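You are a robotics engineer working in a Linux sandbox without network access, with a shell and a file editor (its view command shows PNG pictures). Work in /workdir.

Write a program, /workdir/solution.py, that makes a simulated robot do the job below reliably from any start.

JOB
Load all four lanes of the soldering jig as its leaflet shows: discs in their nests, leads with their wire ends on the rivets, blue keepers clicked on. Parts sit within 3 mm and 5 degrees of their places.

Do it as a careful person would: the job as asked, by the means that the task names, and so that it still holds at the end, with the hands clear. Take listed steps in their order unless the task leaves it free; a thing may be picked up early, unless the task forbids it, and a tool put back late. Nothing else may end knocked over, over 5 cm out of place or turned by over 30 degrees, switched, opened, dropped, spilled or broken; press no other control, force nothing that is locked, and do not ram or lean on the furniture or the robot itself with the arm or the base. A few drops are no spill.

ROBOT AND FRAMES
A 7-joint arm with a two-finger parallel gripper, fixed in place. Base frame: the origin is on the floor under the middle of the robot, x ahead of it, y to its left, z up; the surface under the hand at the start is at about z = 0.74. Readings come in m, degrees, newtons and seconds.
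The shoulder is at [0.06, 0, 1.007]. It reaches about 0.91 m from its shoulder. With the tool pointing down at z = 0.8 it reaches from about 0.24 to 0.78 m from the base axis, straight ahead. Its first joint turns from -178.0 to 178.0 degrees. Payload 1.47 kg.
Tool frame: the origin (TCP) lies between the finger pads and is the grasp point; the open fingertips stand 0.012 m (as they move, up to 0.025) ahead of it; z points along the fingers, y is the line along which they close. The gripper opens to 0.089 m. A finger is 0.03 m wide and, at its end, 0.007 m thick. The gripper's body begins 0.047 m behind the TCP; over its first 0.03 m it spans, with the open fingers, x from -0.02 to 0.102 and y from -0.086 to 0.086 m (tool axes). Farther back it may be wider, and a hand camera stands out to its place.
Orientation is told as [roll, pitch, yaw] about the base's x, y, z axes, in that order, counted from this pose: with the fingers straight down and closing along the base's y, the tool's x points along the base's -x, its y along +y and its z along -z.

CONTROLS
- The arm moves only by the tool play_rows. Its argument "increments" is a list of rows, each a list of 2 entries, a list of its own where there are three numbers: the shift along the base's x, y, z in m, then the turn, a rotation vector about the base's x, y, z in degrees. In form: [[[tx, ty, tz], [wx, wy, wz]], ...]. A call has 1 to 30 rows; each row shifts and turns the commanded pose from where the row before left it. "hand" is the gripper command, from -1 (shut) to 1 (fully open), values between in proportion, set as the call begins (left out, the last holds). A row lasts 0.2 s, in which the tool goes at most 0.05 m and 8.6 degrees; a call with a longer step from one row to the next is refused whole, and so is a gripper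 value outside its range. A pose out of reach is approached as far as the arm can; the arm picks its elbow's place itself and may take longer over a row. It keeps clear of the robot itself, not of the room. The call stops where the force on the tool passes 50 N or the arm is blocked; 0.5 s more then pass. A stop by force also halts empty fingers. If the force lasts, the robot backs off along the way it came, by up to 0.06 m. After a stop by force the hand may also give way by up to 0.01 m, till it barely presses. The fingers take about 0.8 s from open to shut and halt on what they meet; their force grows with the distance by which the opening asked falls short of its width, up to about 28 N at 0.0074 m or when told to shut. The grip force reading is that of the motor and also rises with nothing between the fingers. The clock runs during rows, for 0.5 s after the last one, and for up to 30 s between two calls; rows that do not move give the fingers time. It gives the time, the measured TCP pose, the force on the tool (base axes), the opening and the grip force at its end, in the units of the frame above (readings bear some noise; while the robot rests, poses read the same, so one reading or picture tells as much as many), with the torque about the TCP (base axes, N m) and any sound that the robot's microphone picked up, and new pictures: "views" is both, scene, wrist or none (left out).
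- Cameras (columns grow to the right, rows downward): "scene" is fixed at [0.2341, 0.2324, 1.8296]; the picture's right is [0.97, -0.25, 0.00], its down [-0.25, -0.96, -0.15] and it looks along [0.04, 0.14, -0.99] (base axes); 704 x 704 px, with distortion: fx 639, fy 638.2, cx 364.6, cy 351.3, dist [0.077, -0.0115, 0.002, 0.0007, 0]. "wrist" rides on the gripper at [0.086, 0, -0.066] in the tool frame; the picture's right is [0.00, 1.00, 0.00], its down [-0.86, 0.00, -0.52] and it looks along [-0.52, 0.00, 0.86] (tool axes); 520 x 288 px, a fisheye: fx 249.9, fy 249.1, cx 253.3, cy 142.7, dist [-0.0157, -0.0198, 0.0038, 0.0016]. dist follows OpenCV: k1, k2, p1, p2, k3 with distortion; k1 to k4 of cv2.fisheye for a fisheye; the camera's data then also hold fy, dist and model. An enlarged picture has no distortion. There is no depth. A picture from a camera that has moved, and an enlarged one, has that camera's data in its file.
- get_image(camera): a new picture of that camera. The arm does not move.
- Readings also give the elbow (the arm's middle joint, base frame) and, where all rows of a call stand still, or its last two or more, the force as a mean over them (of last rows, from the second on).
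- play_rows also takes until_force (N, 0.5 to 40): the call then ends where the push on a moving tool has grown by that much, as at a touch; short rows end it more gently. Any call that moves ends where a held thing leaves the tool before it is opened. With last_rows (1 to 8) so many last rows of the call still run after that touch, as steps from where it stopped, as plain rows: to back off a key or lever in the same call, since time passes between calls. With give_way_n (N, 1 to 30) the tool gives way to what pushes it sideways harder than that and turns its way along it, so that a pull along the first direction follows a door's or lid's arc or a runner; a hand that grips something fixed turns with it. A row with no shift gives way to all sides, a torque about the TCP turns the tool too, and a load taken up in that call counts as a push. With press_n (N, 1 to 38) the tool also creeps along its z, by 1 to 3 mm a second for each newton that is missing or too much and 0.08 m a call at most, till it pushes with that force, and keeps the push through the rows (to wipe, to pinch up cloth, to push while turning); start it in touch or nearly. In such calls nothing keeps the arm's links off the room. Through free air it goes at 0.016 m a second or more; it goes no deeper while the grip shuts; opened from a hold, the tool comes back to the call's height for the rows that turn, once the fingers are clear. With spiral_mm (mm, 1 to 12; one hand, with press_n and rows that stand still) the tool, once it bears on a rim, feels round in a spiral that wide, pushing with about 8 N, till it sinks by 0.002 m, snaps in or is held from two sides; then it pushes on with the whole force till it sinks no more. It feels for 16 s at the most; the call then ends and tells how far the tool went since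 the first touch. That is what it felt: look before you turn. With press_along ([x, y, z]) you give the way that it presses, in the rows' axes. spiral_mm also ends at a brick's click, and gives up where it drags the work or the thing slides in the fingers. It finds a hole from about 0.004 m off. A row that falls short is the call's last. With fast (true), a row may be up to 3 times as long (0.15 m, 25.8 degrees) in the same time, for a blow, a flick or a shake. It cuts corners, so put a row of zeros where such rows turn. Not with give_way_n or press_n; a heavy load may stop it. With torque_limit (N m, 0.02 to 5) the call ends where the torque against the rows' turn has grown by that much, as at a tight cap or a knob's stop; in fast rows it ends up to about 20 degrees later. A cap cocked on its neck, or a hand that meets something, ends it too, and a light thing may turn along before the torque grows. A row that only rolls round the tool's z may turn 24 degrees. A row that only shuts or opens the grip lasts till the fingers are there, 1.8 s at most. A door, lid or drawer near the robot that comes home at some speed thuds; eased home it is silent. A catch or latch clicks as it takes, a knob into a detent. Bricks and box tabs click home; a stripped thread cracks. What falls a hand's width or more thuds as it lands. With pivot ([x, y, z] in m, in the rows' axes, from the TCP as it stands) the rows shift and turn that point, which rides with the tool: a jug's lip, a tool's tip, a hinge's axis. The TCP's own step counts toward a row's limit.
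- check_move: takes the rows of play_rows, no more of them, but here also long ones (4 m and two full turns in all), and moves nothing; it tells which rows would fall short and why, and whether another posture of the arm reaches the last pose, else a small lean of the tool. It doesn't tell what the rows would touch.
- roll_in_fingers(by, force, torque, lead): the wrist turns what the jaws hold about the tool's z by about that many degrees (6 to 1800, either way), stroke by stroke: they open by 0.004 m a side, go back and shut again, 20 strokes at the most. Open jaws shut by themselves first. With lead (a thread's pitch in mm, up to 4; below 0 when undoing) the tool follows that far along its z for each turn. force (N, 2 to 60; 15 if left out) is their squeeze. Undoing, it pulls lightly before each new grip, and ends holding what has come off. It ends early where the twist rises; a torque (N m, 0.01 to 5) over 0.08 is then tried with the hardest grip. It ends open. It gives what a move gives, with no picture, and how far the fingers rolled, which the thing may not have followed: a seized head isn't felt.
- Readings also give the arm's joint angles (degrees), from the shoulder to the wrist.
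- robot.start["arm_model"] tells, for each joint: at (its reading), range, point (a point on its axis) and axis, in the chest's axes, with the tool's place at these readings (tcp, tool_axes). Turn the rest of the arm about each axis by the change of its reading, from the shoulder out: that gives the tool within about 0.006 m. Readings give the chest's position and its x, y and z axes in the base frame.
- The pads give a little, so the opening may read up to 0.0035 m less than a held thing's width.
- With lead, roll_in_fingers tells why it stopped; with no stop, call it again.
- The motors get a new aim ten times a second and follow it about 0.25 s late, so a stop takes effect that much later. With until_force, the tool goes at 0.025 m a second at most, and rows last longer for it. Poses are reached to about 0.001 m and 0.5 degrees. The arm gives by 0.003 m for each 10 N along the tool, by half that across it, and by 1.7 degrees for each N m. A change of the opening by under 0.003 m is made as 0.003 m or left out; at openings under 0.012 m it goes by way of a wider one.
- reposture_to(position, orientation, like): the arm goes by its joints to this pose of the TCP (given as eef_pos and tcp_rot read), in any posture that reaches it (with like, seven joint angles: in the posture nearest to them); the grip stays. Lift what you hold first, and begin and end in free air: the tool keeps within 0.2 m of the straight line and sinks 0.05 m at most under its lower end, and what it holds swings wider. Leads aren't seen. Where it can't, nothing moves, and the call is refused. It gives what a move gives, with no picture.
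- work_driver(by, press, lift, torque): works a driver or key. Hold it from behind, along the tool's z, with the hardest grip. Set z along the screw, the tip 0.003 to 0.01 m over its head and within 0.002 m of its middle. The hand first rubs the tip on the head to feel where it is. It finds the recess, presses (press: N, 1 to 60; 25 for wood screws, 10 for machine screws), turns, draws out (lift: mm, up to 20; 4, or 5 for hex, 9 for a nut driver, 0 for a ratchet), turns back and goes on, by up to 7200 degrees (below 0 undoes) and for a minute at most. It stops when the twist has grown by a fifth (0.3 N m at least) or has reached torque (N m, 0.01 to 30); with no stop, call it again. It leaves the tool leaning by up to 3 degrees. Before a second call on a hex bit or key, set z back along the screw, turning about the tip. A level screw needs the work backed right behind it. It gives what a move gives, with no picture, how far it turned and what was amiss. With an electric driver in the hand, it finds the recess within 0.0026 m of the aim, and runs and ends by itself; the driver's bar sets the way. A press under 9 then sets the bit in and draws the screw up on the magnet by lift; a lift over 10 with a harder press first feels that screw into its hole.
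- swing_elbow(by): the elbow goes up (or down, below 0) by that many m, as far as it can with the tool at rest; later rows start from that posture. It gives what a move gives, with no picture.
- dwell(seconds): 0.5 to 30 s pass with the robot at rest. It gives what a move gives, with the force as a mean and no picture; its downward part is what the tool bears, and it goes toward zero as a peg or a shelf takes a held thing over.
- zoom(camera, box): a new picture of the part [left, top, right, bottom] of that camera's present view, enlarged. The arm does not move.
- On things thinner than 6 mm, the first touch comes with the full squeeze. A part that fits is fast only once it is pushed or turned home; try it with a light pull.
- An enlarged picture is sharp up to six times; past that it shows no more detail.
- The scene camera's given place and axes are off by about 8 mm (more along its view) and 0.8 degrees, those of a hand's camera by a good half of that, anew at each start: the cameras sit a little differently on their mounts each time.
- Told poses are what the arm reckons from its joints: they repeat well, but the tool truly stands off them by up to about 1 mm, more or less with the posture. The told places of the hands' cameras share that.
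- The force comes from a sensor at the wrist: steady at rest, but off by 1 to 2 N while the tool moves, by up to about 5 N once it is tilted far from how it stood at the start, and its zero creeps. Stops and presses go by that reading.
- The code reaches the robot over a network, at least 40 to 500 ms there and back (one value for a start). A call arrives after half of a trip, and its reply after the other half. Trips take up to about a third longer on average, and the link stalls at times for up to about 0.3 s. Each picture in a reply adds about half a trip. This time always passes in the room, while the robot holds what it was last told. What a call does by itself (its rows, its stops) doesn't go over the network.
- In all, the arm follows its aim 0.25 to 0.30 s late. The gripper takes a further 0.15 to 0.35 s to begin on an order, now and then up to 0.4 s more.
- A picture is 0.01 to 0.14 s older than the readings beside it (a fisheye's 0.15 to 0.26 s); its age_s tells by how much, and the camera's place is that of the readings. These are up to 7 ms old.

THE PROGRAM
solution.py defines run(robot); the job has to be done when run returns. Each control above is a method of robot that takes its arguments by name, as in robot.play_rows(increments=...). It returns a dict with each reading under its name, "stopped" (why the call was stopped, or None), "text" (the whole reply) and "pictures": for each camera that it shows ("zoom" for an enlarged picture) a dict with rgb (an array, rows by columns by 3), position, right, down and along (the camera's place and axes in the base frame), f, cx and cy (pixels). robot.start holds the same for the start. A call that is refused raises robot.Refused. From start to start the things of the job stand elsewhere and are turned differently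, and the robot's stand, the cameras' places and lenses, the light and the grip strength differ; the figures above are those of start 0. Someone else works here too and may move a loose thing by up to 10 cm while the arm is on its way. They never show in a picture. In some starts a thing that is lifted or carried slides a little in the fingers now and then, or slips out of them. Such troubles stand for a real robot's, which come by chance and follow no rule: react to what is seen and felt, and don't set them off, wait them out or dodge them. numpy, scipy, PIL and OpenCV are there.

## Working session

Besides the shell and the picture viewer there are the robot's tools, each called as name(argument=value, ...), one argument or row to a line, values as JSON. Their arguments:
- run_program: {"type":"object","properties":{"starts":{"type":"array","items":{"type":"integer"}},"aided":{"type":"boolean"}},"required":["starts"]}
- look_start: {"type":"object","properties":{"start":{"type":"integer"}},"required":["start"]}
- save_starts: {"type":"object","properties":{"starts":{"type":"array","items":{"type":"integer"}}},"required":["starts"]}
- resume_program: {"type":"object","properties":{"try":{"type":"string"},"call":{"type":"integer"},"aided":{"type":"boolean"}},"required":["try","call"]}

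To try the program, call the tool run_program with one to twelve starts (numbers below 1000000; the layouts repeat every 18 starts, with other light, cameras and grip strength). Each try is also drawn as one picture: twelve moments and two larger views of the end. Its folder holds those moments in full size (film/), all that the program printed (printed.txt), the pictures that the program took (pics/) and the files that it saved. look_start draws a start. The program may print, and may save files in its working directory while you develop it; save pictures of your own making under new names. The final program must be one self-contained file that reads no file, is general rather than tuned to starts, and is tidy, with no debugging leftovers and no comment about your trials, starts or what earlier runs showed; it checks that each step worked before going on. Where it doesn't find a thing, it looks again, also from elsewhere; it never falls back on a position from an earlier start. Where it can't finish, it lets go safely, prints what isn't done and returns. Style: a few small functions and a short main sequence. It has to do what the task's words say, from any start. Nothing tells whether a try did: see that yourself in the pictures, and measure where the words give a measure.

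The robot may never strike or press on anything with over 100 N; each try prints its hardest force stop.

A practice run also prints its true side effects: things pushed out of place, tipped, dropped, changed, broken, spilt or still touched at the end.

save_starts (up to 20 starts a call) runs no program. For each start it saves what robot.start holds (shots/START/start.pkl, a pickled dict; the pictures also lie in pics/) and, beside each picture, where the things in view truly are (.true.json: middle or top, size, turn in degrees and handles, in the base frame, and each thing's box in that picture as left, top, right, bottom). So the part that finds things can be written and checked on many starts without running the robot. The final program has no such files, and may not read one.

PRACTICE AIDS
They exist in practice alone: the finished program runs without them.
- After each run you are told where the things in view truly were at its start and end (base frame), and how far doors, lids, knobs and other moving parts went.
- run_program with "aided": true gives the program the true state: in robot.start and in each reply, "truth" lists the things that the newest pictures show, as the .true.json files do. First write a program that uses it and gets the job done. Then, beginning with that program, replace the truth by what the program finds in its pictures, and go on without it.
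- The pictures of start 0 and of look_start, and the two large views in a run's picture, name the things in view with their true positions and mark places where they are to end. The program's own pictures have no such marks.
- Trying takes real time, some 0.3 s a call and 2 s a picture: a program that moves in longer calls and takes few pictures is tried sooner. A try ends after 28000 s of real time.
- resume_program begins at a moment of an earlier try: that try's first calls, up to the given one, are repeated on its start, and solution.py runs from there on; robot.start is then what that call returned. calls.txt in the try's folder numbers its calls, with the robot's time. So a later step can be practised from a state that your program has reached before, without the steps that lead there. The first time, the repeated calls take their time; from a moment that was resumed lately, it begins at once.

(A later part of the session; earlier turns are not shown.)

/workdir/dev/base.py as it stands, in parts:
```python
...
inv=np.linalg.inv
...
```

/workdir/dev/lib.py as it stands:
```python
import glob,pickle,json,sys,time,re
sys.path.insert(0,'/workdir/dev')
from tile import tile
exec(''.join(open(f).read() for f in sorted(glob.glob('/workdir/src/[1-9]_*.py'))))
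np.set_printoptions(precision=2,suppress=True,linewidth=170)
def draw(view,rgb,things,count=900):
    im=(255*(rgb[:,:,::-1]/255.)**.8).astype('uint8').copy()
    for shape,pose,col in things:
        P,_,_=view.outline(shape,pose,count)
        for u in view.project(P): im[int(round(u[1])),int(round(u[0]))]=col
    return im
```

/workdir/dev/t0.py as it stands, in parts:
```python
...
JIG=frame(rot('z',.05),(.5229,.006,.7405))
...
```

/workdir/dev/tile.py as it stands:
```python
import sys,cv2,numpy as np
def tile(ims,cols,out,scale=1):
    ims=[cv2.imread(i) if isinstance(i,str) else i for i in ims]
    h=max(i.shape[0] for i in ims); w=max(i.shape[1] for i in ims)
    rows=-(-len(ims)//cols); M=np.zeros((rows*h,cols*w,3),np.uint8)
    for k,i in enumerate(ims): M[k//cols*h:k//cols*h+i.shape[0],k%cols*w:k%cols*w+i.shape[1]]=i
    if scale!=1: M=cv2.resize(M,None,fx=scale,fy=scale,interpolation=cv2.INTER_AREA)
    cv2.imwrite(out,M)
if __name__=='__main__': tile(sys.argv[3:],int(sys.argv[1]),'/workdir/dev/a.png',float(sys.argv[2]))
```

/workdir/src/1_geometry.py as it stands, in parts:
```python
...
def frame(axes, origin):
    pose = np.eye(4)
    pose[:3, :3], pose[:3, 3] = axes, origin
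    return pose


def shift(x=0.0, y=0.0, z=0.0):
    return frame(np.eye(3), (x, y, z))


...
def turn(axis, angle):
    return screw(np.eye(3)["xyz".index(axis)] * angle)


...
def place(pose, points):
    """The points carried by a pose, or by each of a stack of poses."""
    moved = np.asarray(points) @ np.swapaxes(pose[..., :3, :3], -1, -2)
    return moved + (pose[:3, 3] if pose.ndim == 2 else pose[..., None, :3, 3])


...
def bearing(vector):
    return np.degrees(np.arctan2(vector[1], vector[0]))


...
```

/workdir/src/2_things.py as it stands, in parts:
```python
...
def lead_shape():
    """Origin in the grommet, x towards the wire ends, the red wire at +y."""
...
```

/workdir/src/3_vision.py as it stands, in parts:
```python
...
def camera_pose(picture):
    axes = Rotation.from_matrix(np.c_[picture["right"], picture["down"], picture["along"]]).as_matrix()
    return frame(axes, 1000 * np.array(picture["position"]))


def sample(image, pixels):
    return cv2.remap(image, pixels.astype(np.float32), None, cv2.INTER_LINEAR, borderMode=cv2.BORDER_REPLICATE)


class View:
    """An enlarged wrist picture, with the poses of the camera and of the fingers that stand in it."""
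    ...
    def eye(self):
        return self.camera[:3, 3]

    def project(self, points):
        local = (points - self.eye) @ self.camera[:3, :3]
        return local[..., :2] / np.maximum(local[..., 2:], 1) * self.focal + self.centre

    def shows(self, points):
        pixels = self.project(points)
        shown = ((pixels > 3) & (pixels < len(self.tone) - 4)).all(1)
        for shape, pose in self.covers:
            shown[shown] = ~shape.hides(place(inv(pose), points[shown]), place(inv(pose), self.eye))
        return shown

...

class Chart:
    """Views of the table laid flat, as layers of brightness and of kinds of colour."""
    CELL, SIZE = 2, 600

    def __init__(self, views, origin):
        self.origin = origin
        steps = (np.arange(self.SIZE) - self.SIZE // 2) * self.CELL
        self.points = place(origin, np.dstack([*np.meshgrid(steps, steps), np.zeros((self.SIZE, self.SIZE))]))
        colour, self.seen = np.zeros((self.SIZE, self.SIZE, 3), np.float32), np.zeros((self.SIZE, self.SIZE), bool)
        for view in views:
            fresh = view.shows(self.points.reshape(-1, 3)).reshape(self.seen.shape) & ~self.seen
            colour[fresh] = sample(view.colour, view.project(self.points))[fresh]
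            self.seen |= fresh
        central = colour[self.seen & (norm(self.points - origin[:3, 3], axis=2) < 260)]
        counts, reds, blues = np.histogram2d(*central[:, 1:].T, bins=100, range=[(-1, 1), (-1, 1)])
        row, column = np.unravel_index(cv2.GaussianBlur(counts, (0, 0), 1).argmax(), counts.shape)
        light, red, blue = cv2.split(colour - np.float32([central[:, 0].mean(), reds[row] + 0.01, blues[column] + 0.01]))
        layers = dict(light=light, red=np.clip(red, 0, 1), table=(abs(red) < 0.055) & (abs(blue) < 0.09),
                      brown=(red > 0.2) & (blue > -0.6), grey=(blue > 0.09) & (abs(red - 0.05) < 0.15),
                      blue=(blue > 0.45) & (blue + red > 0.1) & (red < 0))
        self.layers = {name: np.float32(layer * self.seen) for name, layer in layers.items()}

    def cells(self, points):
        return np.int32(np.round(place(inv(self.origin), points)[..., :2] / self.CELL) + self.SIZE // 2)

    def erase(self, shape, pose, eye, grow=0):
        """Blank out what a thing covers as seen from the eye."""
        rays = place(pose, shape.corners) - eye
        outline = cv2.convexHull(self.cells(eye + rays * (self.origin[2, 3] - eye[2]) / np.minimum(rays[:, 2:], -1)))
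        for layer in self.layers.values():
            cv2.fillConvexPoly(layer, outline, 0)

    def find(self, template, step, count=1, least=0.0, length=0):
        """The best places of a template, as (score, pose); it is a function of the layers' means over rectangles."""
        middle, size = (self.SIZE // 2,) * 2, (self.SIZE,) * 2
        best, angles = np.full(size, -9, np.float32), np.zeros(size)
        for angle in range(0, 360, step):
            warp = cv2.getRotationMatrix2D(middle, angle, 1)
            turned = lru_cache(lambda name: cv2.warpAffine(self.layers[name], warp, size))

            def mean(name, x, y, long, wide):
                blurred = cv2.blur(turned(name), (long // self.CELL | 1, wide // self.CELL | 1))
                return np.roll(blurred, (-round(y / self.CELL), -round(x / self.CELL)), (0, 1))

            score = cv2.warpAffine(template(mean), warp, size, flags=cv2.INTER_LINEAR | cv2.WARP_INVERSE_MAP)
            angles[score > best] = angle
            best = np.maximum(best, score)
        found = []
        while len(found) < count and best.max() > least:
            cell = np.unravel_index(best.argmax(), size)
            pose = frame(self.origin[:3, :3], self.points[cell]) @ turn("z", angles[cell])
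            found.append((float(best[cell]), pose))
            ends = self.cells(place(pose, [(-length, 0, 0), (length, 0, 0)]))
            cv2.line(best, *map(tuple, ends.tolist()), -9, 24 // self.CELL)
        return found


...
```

View /workdir/dev/a.png

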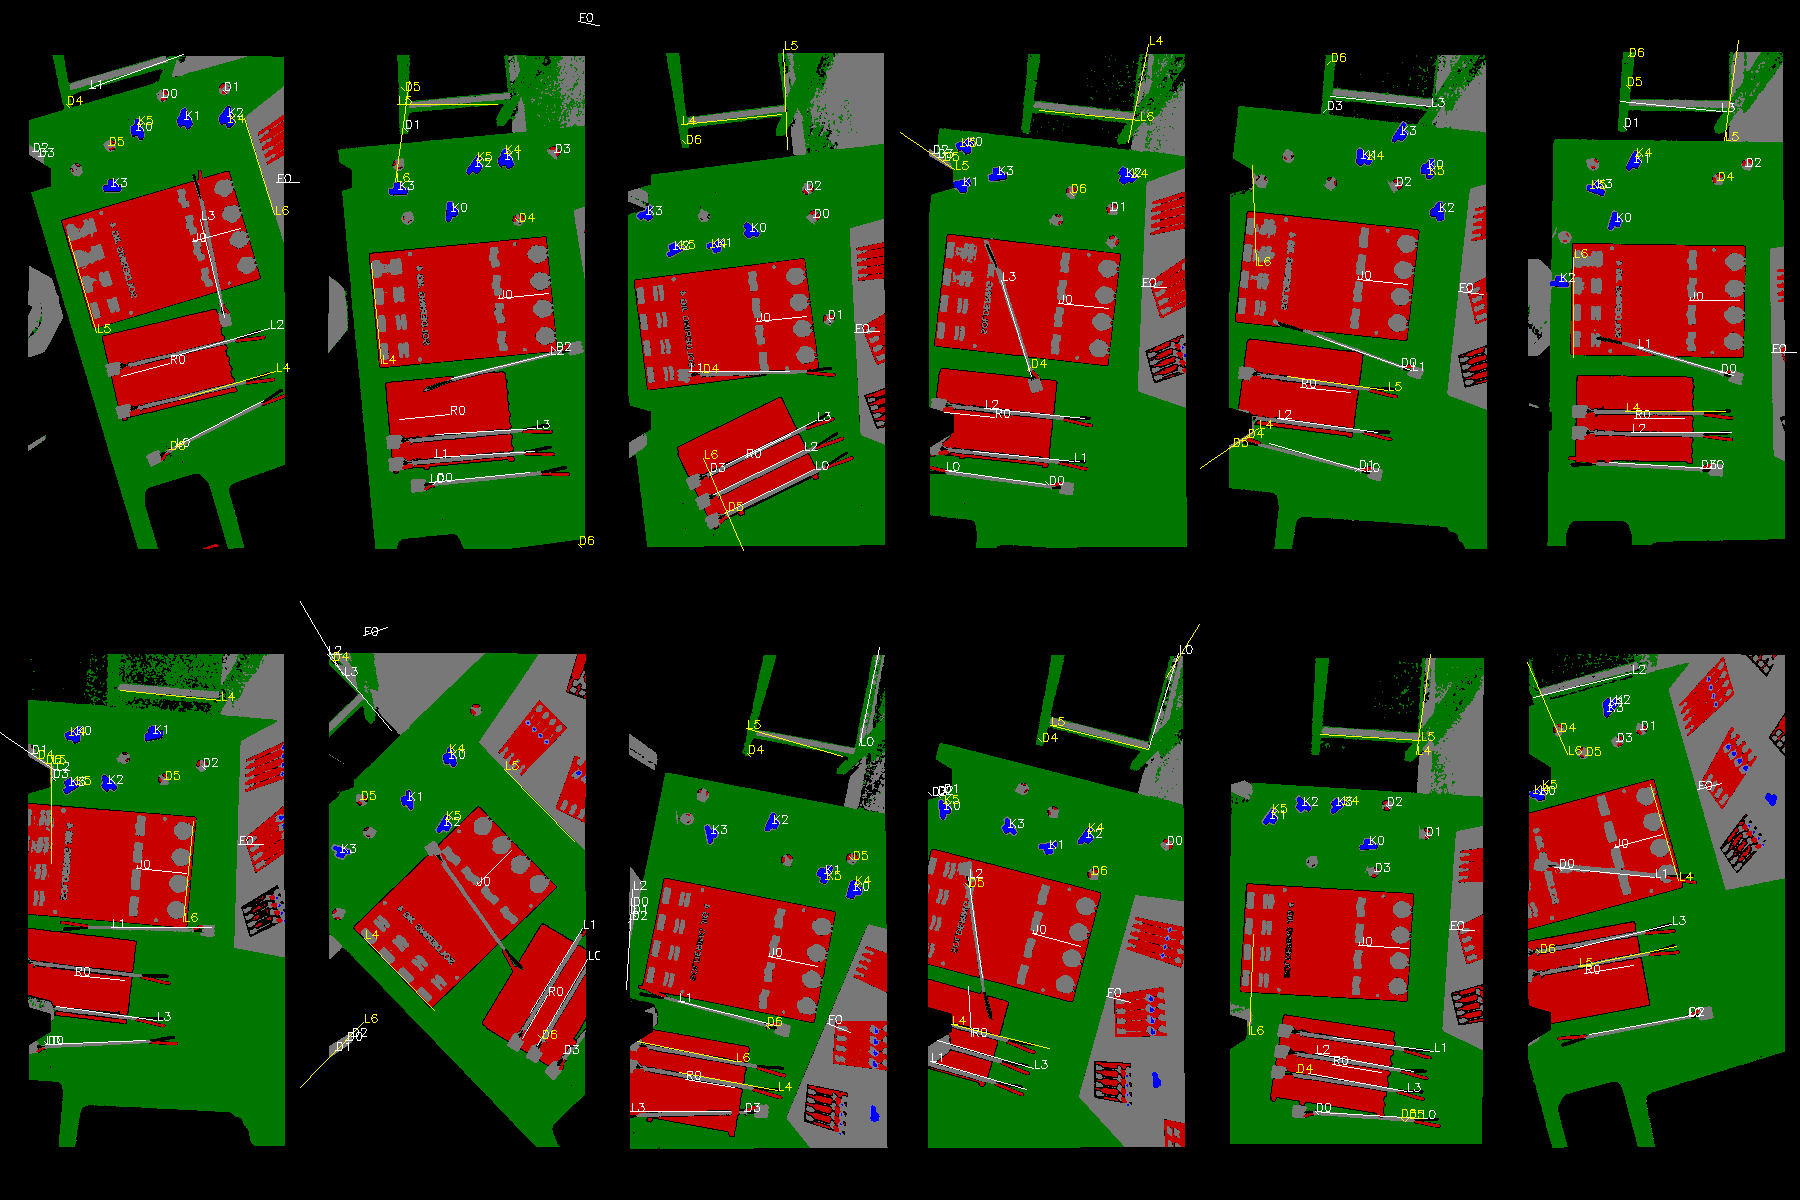

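```bash
cd /workdir && python3 - <<'EOF'
import re
s=open('src/3_vision.py').read()
a=s.index('class Chart:')
s=s[:a]+'''class Chart:
    """The table top from above, as layers of brightness and of kinds of colour."""
    CELL, SIZE = 2, 600

    def __init__(self, views, origin):
        self.origin, self.eye = origin, views[0].eye
        steps = (np.arange(self.SIZE) - self.SIZE // 2) * self.CELL
        self.points = place(origin, np.dstack([*np.meshgrid(steps, steps), np.zeros((self.SIZE, self.SIZE))]))
        colour, seen = np.zeros((self.SIZE, self.SIZE, 3), np.float32), np.zeros((self.SIZE, self.SIZE), bool)
        for view in views:
            shown = np.uint8(view.shows(self.points.reshape(-1, 3))).reshape(seen.shape)
            fresh = (cv2.erode(shown, np.ones((7, 7))) > 0) & ~seen
            colour[fresh] = sample(view.colour, view.project(self.points))[fresh]
            seen |= fresh
        central = colour[seen & (norm(self.points - origin[:3, 3], axis=2) < 260)]
        counts, reds, blues = np.histogram2d(*central[:, 1:].T, bins=100, range=[(-1, 1), (-1, 1)])
        row, column = np.unravel_index(cv2.GaussianBlur(counts, (0, 0), 1).argmax(), counts.shape)
        light, red, blue = cv2.split(colour - np.float32([central[:, 0].mean(), reds[row] + 0.01, blues[column] + 0.01]))
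        table = seen & (abs(red) < 0.055) & (abs(blue) < 0.09) & (light > -0.3)
        broad = cv2.morphologyEx(np.uint8(table), cv2.MORPH_OPEN, np.ones((15, 15)))
        top = cv2.fillConvexPoly(np.zeros_like(broad), cv2.convexHull(cv2.findNonZero(broad)), 1)
        seen &= cv2.dilate(top, np.ones((21, 21))) > 0
        layers = dict(light=light, table=table, red=np.clip(red - 0.3, 0, 0.5), brown=(red > 0.2) & (blue > -0.6),
                      grey=(blue > 0.09) & (abs(red - 0.05) < 0.2), blue=(blue > 0.45) & (blue + red > 0.1) & (red < 0))
        self.layers = {name: np.float32(layer * seen) for name, layer in layers.items()}

    def cells(self, points):
        return np.int32(np.round(place(inv(self.origin), points)[..., :2] / self.CELL) + self.SIZE // 2)

    def erase(self, shape, pose):
        """Blank out what a thing covers."""
        rays = place(pose, shape.corners) - self.eye
        outline = cv2.convexHull(self.cells(self.eye + rays * (self.origin[2, 3] - self.eye[2]) / rays[:, 2:]))
        for layer in self.layers.values():
            cv2.fillConvexPoly(layer, outline, 0)

    def find(self, template, step, least, count=1, length=0):
        """The best places of a template, which is a function of the layers' means over rectangles."""
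        middle, size = (self.SIZE // 2,) * 2, (self.SIZE,) * 2
        best, angles = np.full(size, -9, np.float32), np.zeros(size)
        for angle in range(0, 360, step):
            warp = cv2.getRotationMatrix2D(middle, angle, 1)
            turned = lru_cache(lambda name: cv2.warpAffine(self.layers[name], warp, size))

            def mean(name, x, y, long, wide):
                blurred = cv2.blur(turned(name), (long // self.CELL | 1, wide // self.CELL | 1))
                return np.roll(blurred, (-round(y / self.CELL), -round(x / self.CELL)), (0, 1))

            score = cv2.warpAffine(template(mean), warp, size, flags=cv2.INTER_LINEAR | cv2.WARP_INVERSE_MAP)
            angles[score > best] = angle
            best = np.maximum(best, score)
        found = []
        while len(found) < count and best.max() > least:
            cell = np.unravel_index(best.argmax(), size)
            found.append((float(best[cell]),frame(self.origin[:3, :3], self.points[cell]) @ turn("z", angles[cell])))
            ends = self.cells(place(found[-1][1], [(-length, 0, 0), (length, 0, 0)]))
            cv2.line(best, *ends.tolist(), -9, (20 if length else 40) // self.CELL)
        return found


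def plate_score(mean, x, long, wide):
    """A brown rectangle with no brown just outside it."""
    outside = sum(mean("brown", x + side * (long + 10) / 2, 0, 8, wide) + mean("brown", x, side * (wide + 10) / 2, long, 8)
                  for side in (1, -1))
    return mean("brown", x, 0, long, wide) - outside / 8


def jig_score(mean):
    steel = mean("grey", 87, 0, 24, 180) + mean("grey", 0, 0, 12, 190) + mean("grey", -221, 0, 10, 180)
    return plate_score(mean, -61, 347, 224) + steel / 3


def rest_score(mean):
    return plate_score(mean, 0, 235, 170)


def leaflet_score(mean):
    ends = mean("table", 0, 235, 20, 30) + mean("table", 0, -235, 20, 30)
    return np.minimum(mean("grey", 7, 0, 10, 420), mean("table", -9, 0, 10, 420) + 0.2) + ends / 6


def lead_score(mean):
    """A grey line with the sleeves at one end and the red wire at the other, about the middle of the sheath."""
    line = mean("grey", 0, 0, 200, 4) - np.maximum(mean("grey", 0, 12, 200, 4), mean("grey", 0, -12, 200, 4))
    ends = mean("grey", -138, 0, 24, 20) - mean("grey", 140, 0, 40, 20) + 4 * mean("red", 140, 0, 40, 20)
    return np.minimum(line, 0.4 - 2 * mean("light", 0, 0, 200, 4)) + np.minimum(ends, 1) / 4


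def disc_score(mean):
    sides = [mean("light", x, y, 6, 6) for x, y in ((19, 0), (-19, 0), (0, 19), (0, -19))]
    darker = np.median(sides, axis=0) - mean("light", 0, 0, 18, 18)
    return np.minimum(darker, 2 * mean("grey", 0, 0, 18, 18) - mean("grey", 0, 0, 50, 50) - 3 * mean("blue", 0, 0, 18, 18))


def keeper_score(mean):
    return mean("blue", 0, 0, 18, 18) - 0.5 * mean("blue", 0, 0, 60, 60)


'''
open('src/3_vision.py','w').write(s)
EOF
cat > dev/v1.py <<'EOF'
exec(open('/workdir/dev/lib.py').read())
ims=[]
for f in sorted(glob.glob('/workdir/runs/010*/shots.pkl')):
    S=pickle.load(open(f,'rb'))[:2]; views=[]
    for s in S:
        T=s['T'].copy(); T[:3,3]*=1000; views.append(View(s['pic'],T,inv(T)@camera_pose(s['pic']),89))
    v=views[0]; t0=time.time()
    origin=shift(v.eye[0],v.eye[1],750)@turn('z',bearing(v.eye-[60,0,0]))@shift(90)
    c=Chart(views,origin); im=np.dstack([c.layers['blue']*255+c.layers['grey']*120,c.layers['table']*120+c.layers['grey']*120,c.layers['brown']*200+c.layers['grey']*120]).clip(0,255).astype('uint8').copy()
    t1=time.time(); out=[]
    jig=c.find(jig_score,3,0); lf=c.find(leaflet_score,3,0); t2=time.time()
    c.erase(LEAFLET,lf[0][1]@shift(z=-10))
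    leads=c.find(lead_score,2,0.05,6,200); t3=time.time(); keepers=c.find(keeper_score,360,.1,6)
    rest=None
    L=dict(c.layers); c.layers={k:v.copy() for k,v in L.items()}; c.erase(JIG,jig[0][1]@shift(z=-10)); rest=c.find(rest_score,3,0); c.layers=L
    for s,p in leads[:4]: c.erase(lead_shape(),p@shift(-105))
    discs=c.find(disc_score,45,.05,6); 
    for name,F,L in (('J',jig,100),('F',lf,50),('R',rest,100),('L',leads,100),('D',discs,8),('K',keepers,8)):
        out.append(name+' '+' '.join('%.2f'%s for s,_ in F))
        for k,(s,p) in enumerate(F):
            a,b=c.cells(place(p,[(-L*(name=='L'),0,0),(L,0,0)])).tolist(); col=(255,255,255) if k<4 else (0,255,255); cv2.line(im,a,b,col,1); cv2.putText(im,name+str(k),a,0,.4,col,1)
    rel=inv(jig[0][1])@lf[0][1]
    print(f.split('/')[-2],*out,rel[:2,3].round(),round(bearing(rel[:3,0])),sep=' | '); ims.append(im[:,150:450])
tile(ims,6,'/workdir/dev/a.png')
EOF
python3 dev/v1.py
```

```text
010_start0 | J 1.33 | F 0.86 | R 0.18 | L 1.11 0.65 0.54 0.54 0.46 0.44 | D 1.09 1.07 0.76 0.69 0.61 0.58 | K 0.92 0.91 0.90 0.29 0.28 0.26 | [-234.   99.] | -3
010_start1 | J 1.22 | F 0.78 | R 0.21 | L 0.97 0.70 0.58 0.45 0.41 0.39 | D 0.92 0.88 0.71 0.58 0.54 0.48 | K 0.91 0.91 0.90 0.89 0.25 0.22 | [-244.  105.] | 0
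010_start11 | J 1.36 | F 1.32 | R 0.77 | L 1.22 1.20 1.17 1.08 0.61 0.57 | D 1.11 1.10 1.03 0.97 0.97 0.88 | K 0.87 0.86 0.83 0.82 0.17 0.17 | [192.  44.] | 3
010_start13 | J 1.39 | F 1.32 | R 0.74 | L 1.18 1.16 1.15 1.11 0.60 0.49 | D 0.93 0.89 0.83 0.76 0.70 0.63 | K 0.92 0.92 0.91 0.89 0.33 0.27 | [160. -51.] | -3
010_start15 | J 1.47 | F 1.33 | R 0.81 | L 1.17 1.17 1.11 0.98 0.64 0.44 | D 0.86 0.71 0.64 0.60 0.57 0.57 | K 0.92 0.91 0.90 0.88 0.28 0.28 | [201.   3.] | 0
010_start2 | J 1.38 | F 1.31 | R 0.82 | L 1.25 1.18 1.18 1.16 0.64 0.58 | D 1.26 1.13 1.13 1.00 0.99 0.95 | K 0.91 0.90 0.89 0.88 0.24 0.19 | [164. 104.] | 0
010_start3 | J 1.23 | F 1.30 | R 0.69 | L 1.11 0.93 0.92 0.83 0.56 0.43 | D 0.94 0.85 0.82 0.75 0.48 0.45 | K 0.91 0.89 0.89 0.86 0.27 0.22 | [196. -69.] | -6
010_start5 | J 1.35 | F 0.87 | R 0.71 | L 1.22 1.19 0.96 0.60 0.50 0.47 | D 1.05 0.78 0.70 0.67 0.67 0.67 | K 0.92 0.92 0.88 0.87 0.24 0.17 | [246. -54.] | 30
010_start6 | J 1.31 | F 1.30 | R 0.71 | L 1.13 1.10 1.09 1.07 0.74 0.70 | D 0.96 0.85 0.72 0.58 0.54 0.54 | K 0.91 0.91 0.89 0.89 0.27 0.23 | [142. 101.] | 12
010_start7 | J 1.21 | F 1.32 | R 0.38 | L 1.14 0.62 0.60 0.56 0.54 0.41 | D 1.00 0.87 0.83 0.67 0.54 0.47 | K 0.91 0.89 0.88 0.86 0.18 0.18 | [174.  84.] | 0
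010_start8 | J 1.44 | F 1.28 | R 0.73 | L 1.16 1.14 1.14 1.13 0.70 0.55 | D 1.21 1.18 0.98 0.88 0.87 0.75 | K 0.89 0.86 0.85 0.84 0.18 0.16 | [180. -39.] | 0
010_start9 | J 1.13 | F 1.30 | R 0.78 | L 1.17 1.11 1.03 0.99 0.80 0.51 | D 0.97 0.96 0.81 0.80 0.79 0.76 | K 0.90 0.74 0.27 0.24 | [191. -71.] | 0
```

View /workdir/dev/a.png

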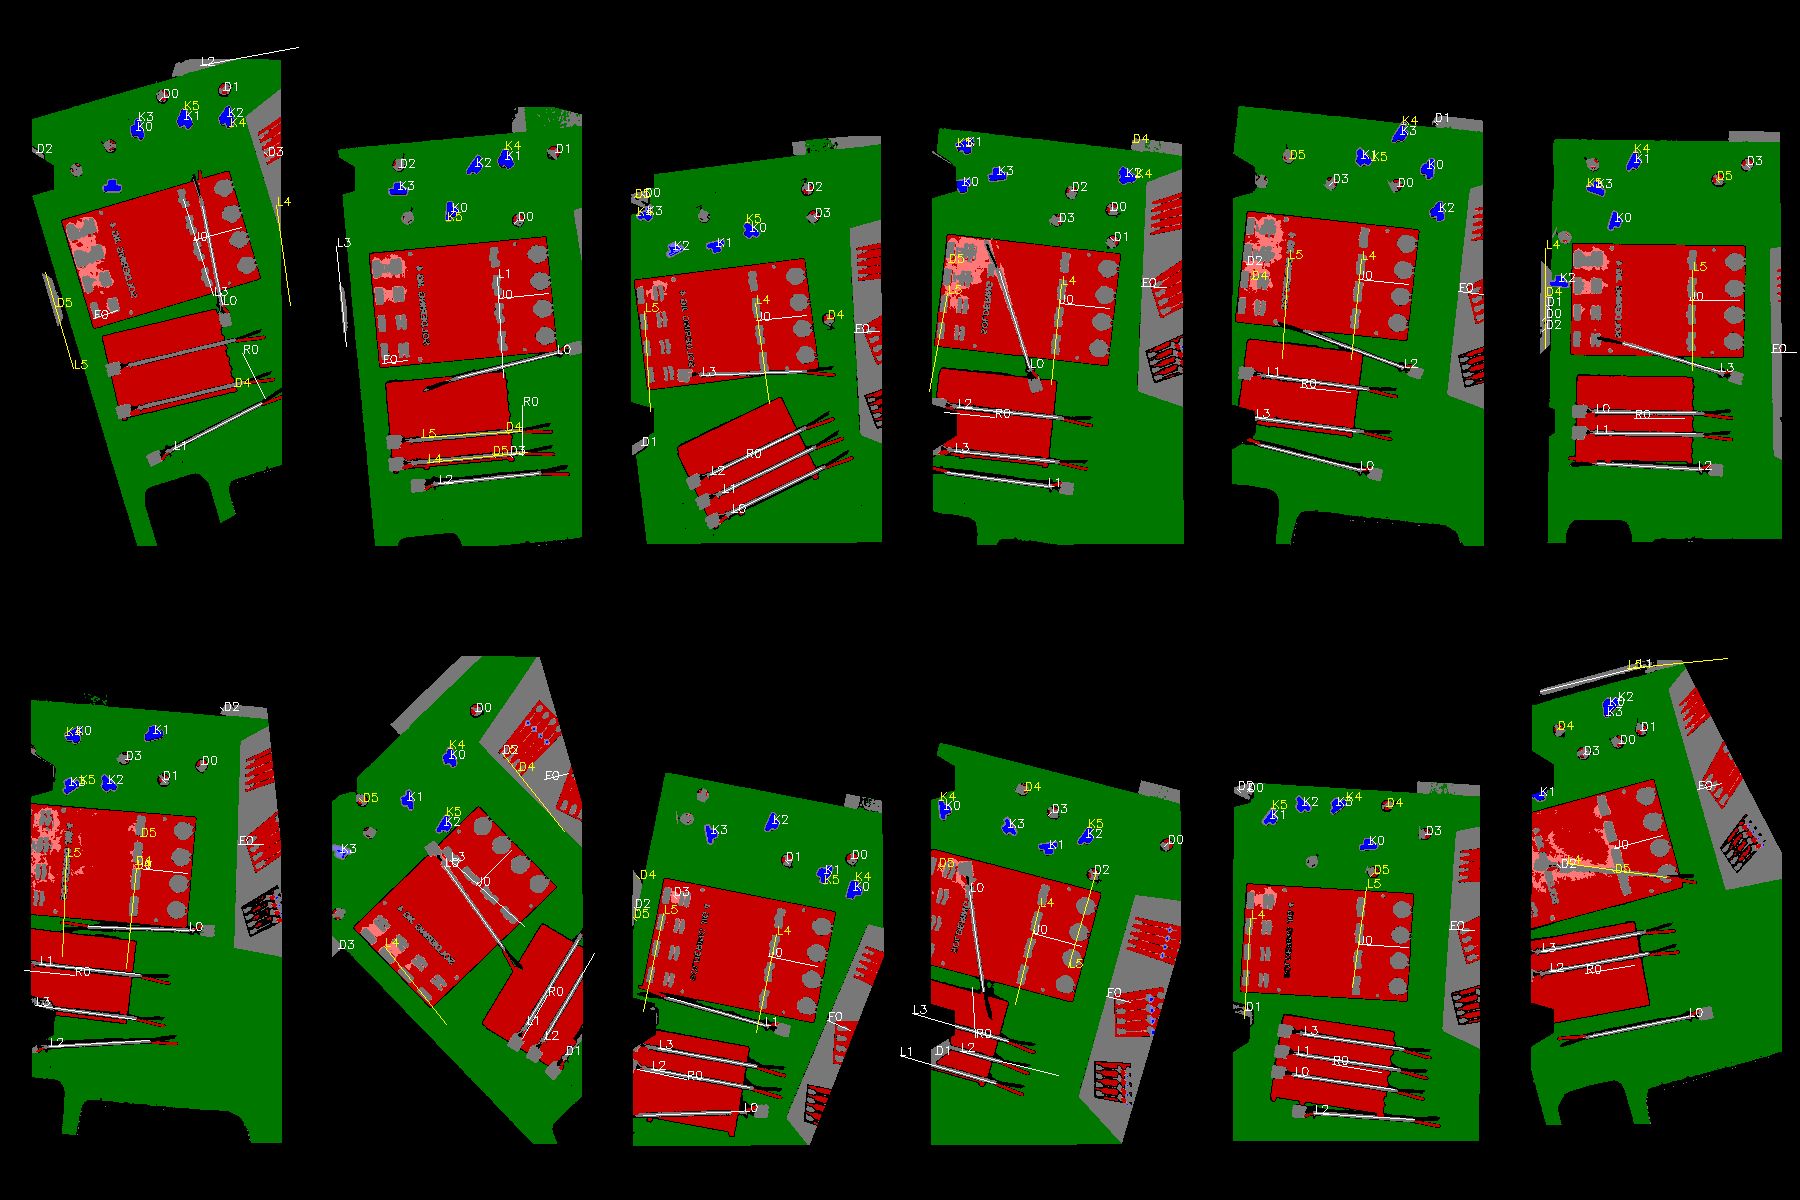

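```bash
cd /workdir; ls; wc -l src/*.py dev/*.py; cat src/1_geometry.py
```

```text
dev
pics
runs
shots
solution.py
src
start0
  160 src/1_geometry.py
   88 src/2_things.py
  213 src/3_vision.py
  101 dev/ba1.py
   78 dev/base.py
   19 dev/e1.py
   32 dev/e2.py
   26 dev/e3.py
   80 dev/geo.py
   35 dev/geo2.py
   16 dev/grip_view.py
   11 dev/lib.py
   10 dev/mont.py
    7 dev/sheet.py
    8 dev/showshots.py
   16 dev/stats.py
    9 dev/stats2.py
   35 dev/t0.py
   73 dev/t1.py
   30 dev/t2.py
    9 dev/t3.py
    9 dev/tile.py
   24 dev/v1.py
   64 dev/vis.py
 1153 total
"""Load the four lanes of the soldering jig: first the discs, then the leads, then the keepers.

Lengths are in millimetres, angles in degrees, and poses are 4x4 matrices in the base frame.
Everything is found with the wrist camera by fitting solid models of the things to its pictures.
"""
from dataclasses import dataclass
from functools import cached_property, lru_cache
from itertools import product

import cv2
import numpy as np
from numpy.linalg import inv, norm
from scipy.spatial import ConvexHull
from scipy.spatial.transform import Rotation


class Trouble(Exception):
    """A step did not work out."""


# ---------------------------------------------------------------- geometry

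def frame(axes, origin):
    pose = np.eye(4)
    pose[:3, :3], pose[:3, 3] = axes, origin
    return pose


def shift(x=0.0, y=0.0, z=0.0):
    return frame(np.eye(3), (x, y, z))


def screw(turn_vector, origin=(0, 0, 0)):
    return frame(Rotation.from_rotvec(turn_vector, degrees=True).as_matrix(), origin)


def turn(axis, angle):
    return screw(np.eye(3)["xyz".index(axis)] * angle)


def turn_vector(pose):
    return Rotation.from_matrix(pose[:3, :3]).as_rotvec(degrees=True)


def place(pose, points):
    """The points carried by a pose, or by each of a stack of poses."""
    moved = np.asarray(points) @ np.swapaxes(pose[..., :3, :3], -1, -2)
    return moved + (pose[:3, 3] if pose.ndim == 2 else pose[..., None, :3, 3])


def unit(vectors):
    return vectors / np.maximum(norm(vectors, axis=-1, keepdims=True), 1e-9)


def bearing(vector):
    return np.degrees(np.arctan2(vector[1], vector[0]))


def wrap(angle):
    return (angle + 180) % 360 - 180


def tilt(pose):
    """The angle between a pose's z axis and the vertical."""
    return np.degrees(np.arccos(np.clip(pose[2, 2], -1, 1)))


def upright_turn(pose):
    """The shortest turn that brings a pose's z axis to the vertical."""
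    return unit(np.cross(pose[:3, 2], (0, 0, 1)) + 1e-6 * pose[:3, 0]) * tilt(pose)


def spread_out(reach, step):
    """Evenly spaced values from -reach to reach, the small ones first."""
    return sorted(np.arange(-(reach // step), reach // step + 1) * step, key=abs)


def box(xs, ys, zs):
    return np.array(list(product(xs, ys, zs)), float)


def drum(x, y, rings, sides=20):
    """An upright solid of revolution through (radius, height) rings."""
    angles = np.arange(sides) * 2 * np.pi / sides
    return np.array([(x + r * np.cos(a), y + r * np.sin(a), z) for r, z in rings for a in angles])


def rod(start, end, radius, sides=8):
    along = np.subtract(end, start)
    across = unit(np.cross((0, 0, 1), along))
    pose = frame(np.c_[across, np.cross(unit(along), across), unit(along)], start)
    return place(pose, drum(0, 0, [(radius, 0), (radius, norm(along))], sides))


def mirrored(*solids):
    return [points * (1, side, 1) for points in solids for side in (1, -1)]


class Shape:
    """A union of convex solids, given as (tint, list of point sets) groups."""

    def __init__(self, *groups, grain=2.0):
        self.grain = grain
        self.hulls = [ConvexHull(points) for _, solids in groups for points in solids]
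        self.tints = np.array([tint for tint, solids in groups for _ in solids], np.float32)
        self.corners = np.vstack([hull.points for hull in self.hulls])
        self.middle = (self.corners.min(0) + self.corners.max(0)) / 2
        self.centres = np.array([(hull.min_bound + hull.max_bound) / 2 for hull in self.hulls])
        self.radii = np.array([norm(hull.max_bound - hull.min_bound) / 2 for hull in self.hulls])
        planes = [np.unique(hull.equations.round(5), axis=0) for hull in self.hulls]
        self.planes = np.array([np.resize(p, (max(map(len, planes)), 4)) for p in planes])
        edges = [(k, hull.points[np.delete(hull.simplices[a], i)], hull.equations[[a, b], :3])
                 for k, hull in enumerate(self.hulls) for (a, i), b in np.ndenumerate(hull.neighbors)
                 if a < b and hull.equations[a, :3] @ hull.equations[b, :3] < 0.9999]
        self.owners, self.ends, self.faces = map(np.array, zip(*edges))
        self.sharp = (self.faces[:, 0] * self.faces[:, 1]).sum(1) < 0.8

    @cached_property
    def cloud(self):
        """Points all over the surface, about one grain apart."""
        patches = []
        for a, b, c in np.vstack([hull.points[hull.simplices] for hull in self.hulls]):
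            u, v = np.meshgrid(*(np.linspace(0, 1, int(1.5 * norm(p - a) / self.grain) + 2) for p in (b, c)))
            patches.append((a + u[..., None] * (b - a) + v[..., None] * (c - a))[u + v <= 1])
        points = np.vstack(patches)
        _, first = np.unique(np.round(points / self.grain) @ (1e8, 1e4, 1), return_index=True)
        return np.vstack([self.corners, points[first]])

    def hides(self, points, eye, owners=None):
        """Which of the points are out of the eye's sight, the solids they lie on aside."""
        rays, offsets = unit(eye - points), self.centres - eye
        near = (offsets ** 2).sum(1) - (rays @ offsets.T) ** 2 < self.radii ** 2
        if owners is not None:
            near[np.arange(len(points)), owners] = False
        which, solid = np.nonzero(near)
        planes = self.planes[solid]
        height = np.einsum("pfc,pc->pf", planes[..., :3], points[which]) + planes[..., 3] + 0.05
        climb = np.einsum("pfc,pc->pf", planes[..., :3], rays[which])
        crossing = -height / np.where(abs(climb) < 1e-9, 1e-9, climb)
        enter = np.where(climb <= -1e-9, crossing, 0).max(1, initial=0)
        leave = np.where(climb > -1e-9, crossing, np.inf).min(1, initial=np.inf)
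        blocked = enter < np.minimum(leave, norm(eye - points[which], axis=1))
        return np.isin(np.arange(len(points)), which[blocked])

    def outline(self, eye, spacing):
        """Points on the edges that face the eye, `spacing` radians apart: (points, outward, owners, on rim)."""
        facing = np.einsum("efc,ec->ef", self.faces, eye - self.ends[:, 0]) > 0
        rim = facing[:, 0] != facing[:, 1]
        edges = np.flatnonzero(rim | facing.all(1) & self.sharp)
        across = np.cross(unit(self.ends[edges, 0] - eye), unit(self.ends[edges, 1] - eye))
        lengths = norm(across, axis=1)
        marks = np.arange(spacing / 2, lengths.sum(), spacing)
        index = np.searchsorted(lengths.cumsum(), marks)
        share = ((lengths.cumsum()[index] - marks) / lengths[index])[:, None]
        edges, across = edges[index], unit(across[index])
        points = self.ends[edges, 0] * share + self.ends[edges, 1] * (1 - share)
        outward = across * np.where((across * self.faces[edges].sum(1)).sum(1) < 0, -1, 1)[:, None]
        return points, outward, self.owners[edges], rim[edges]
```

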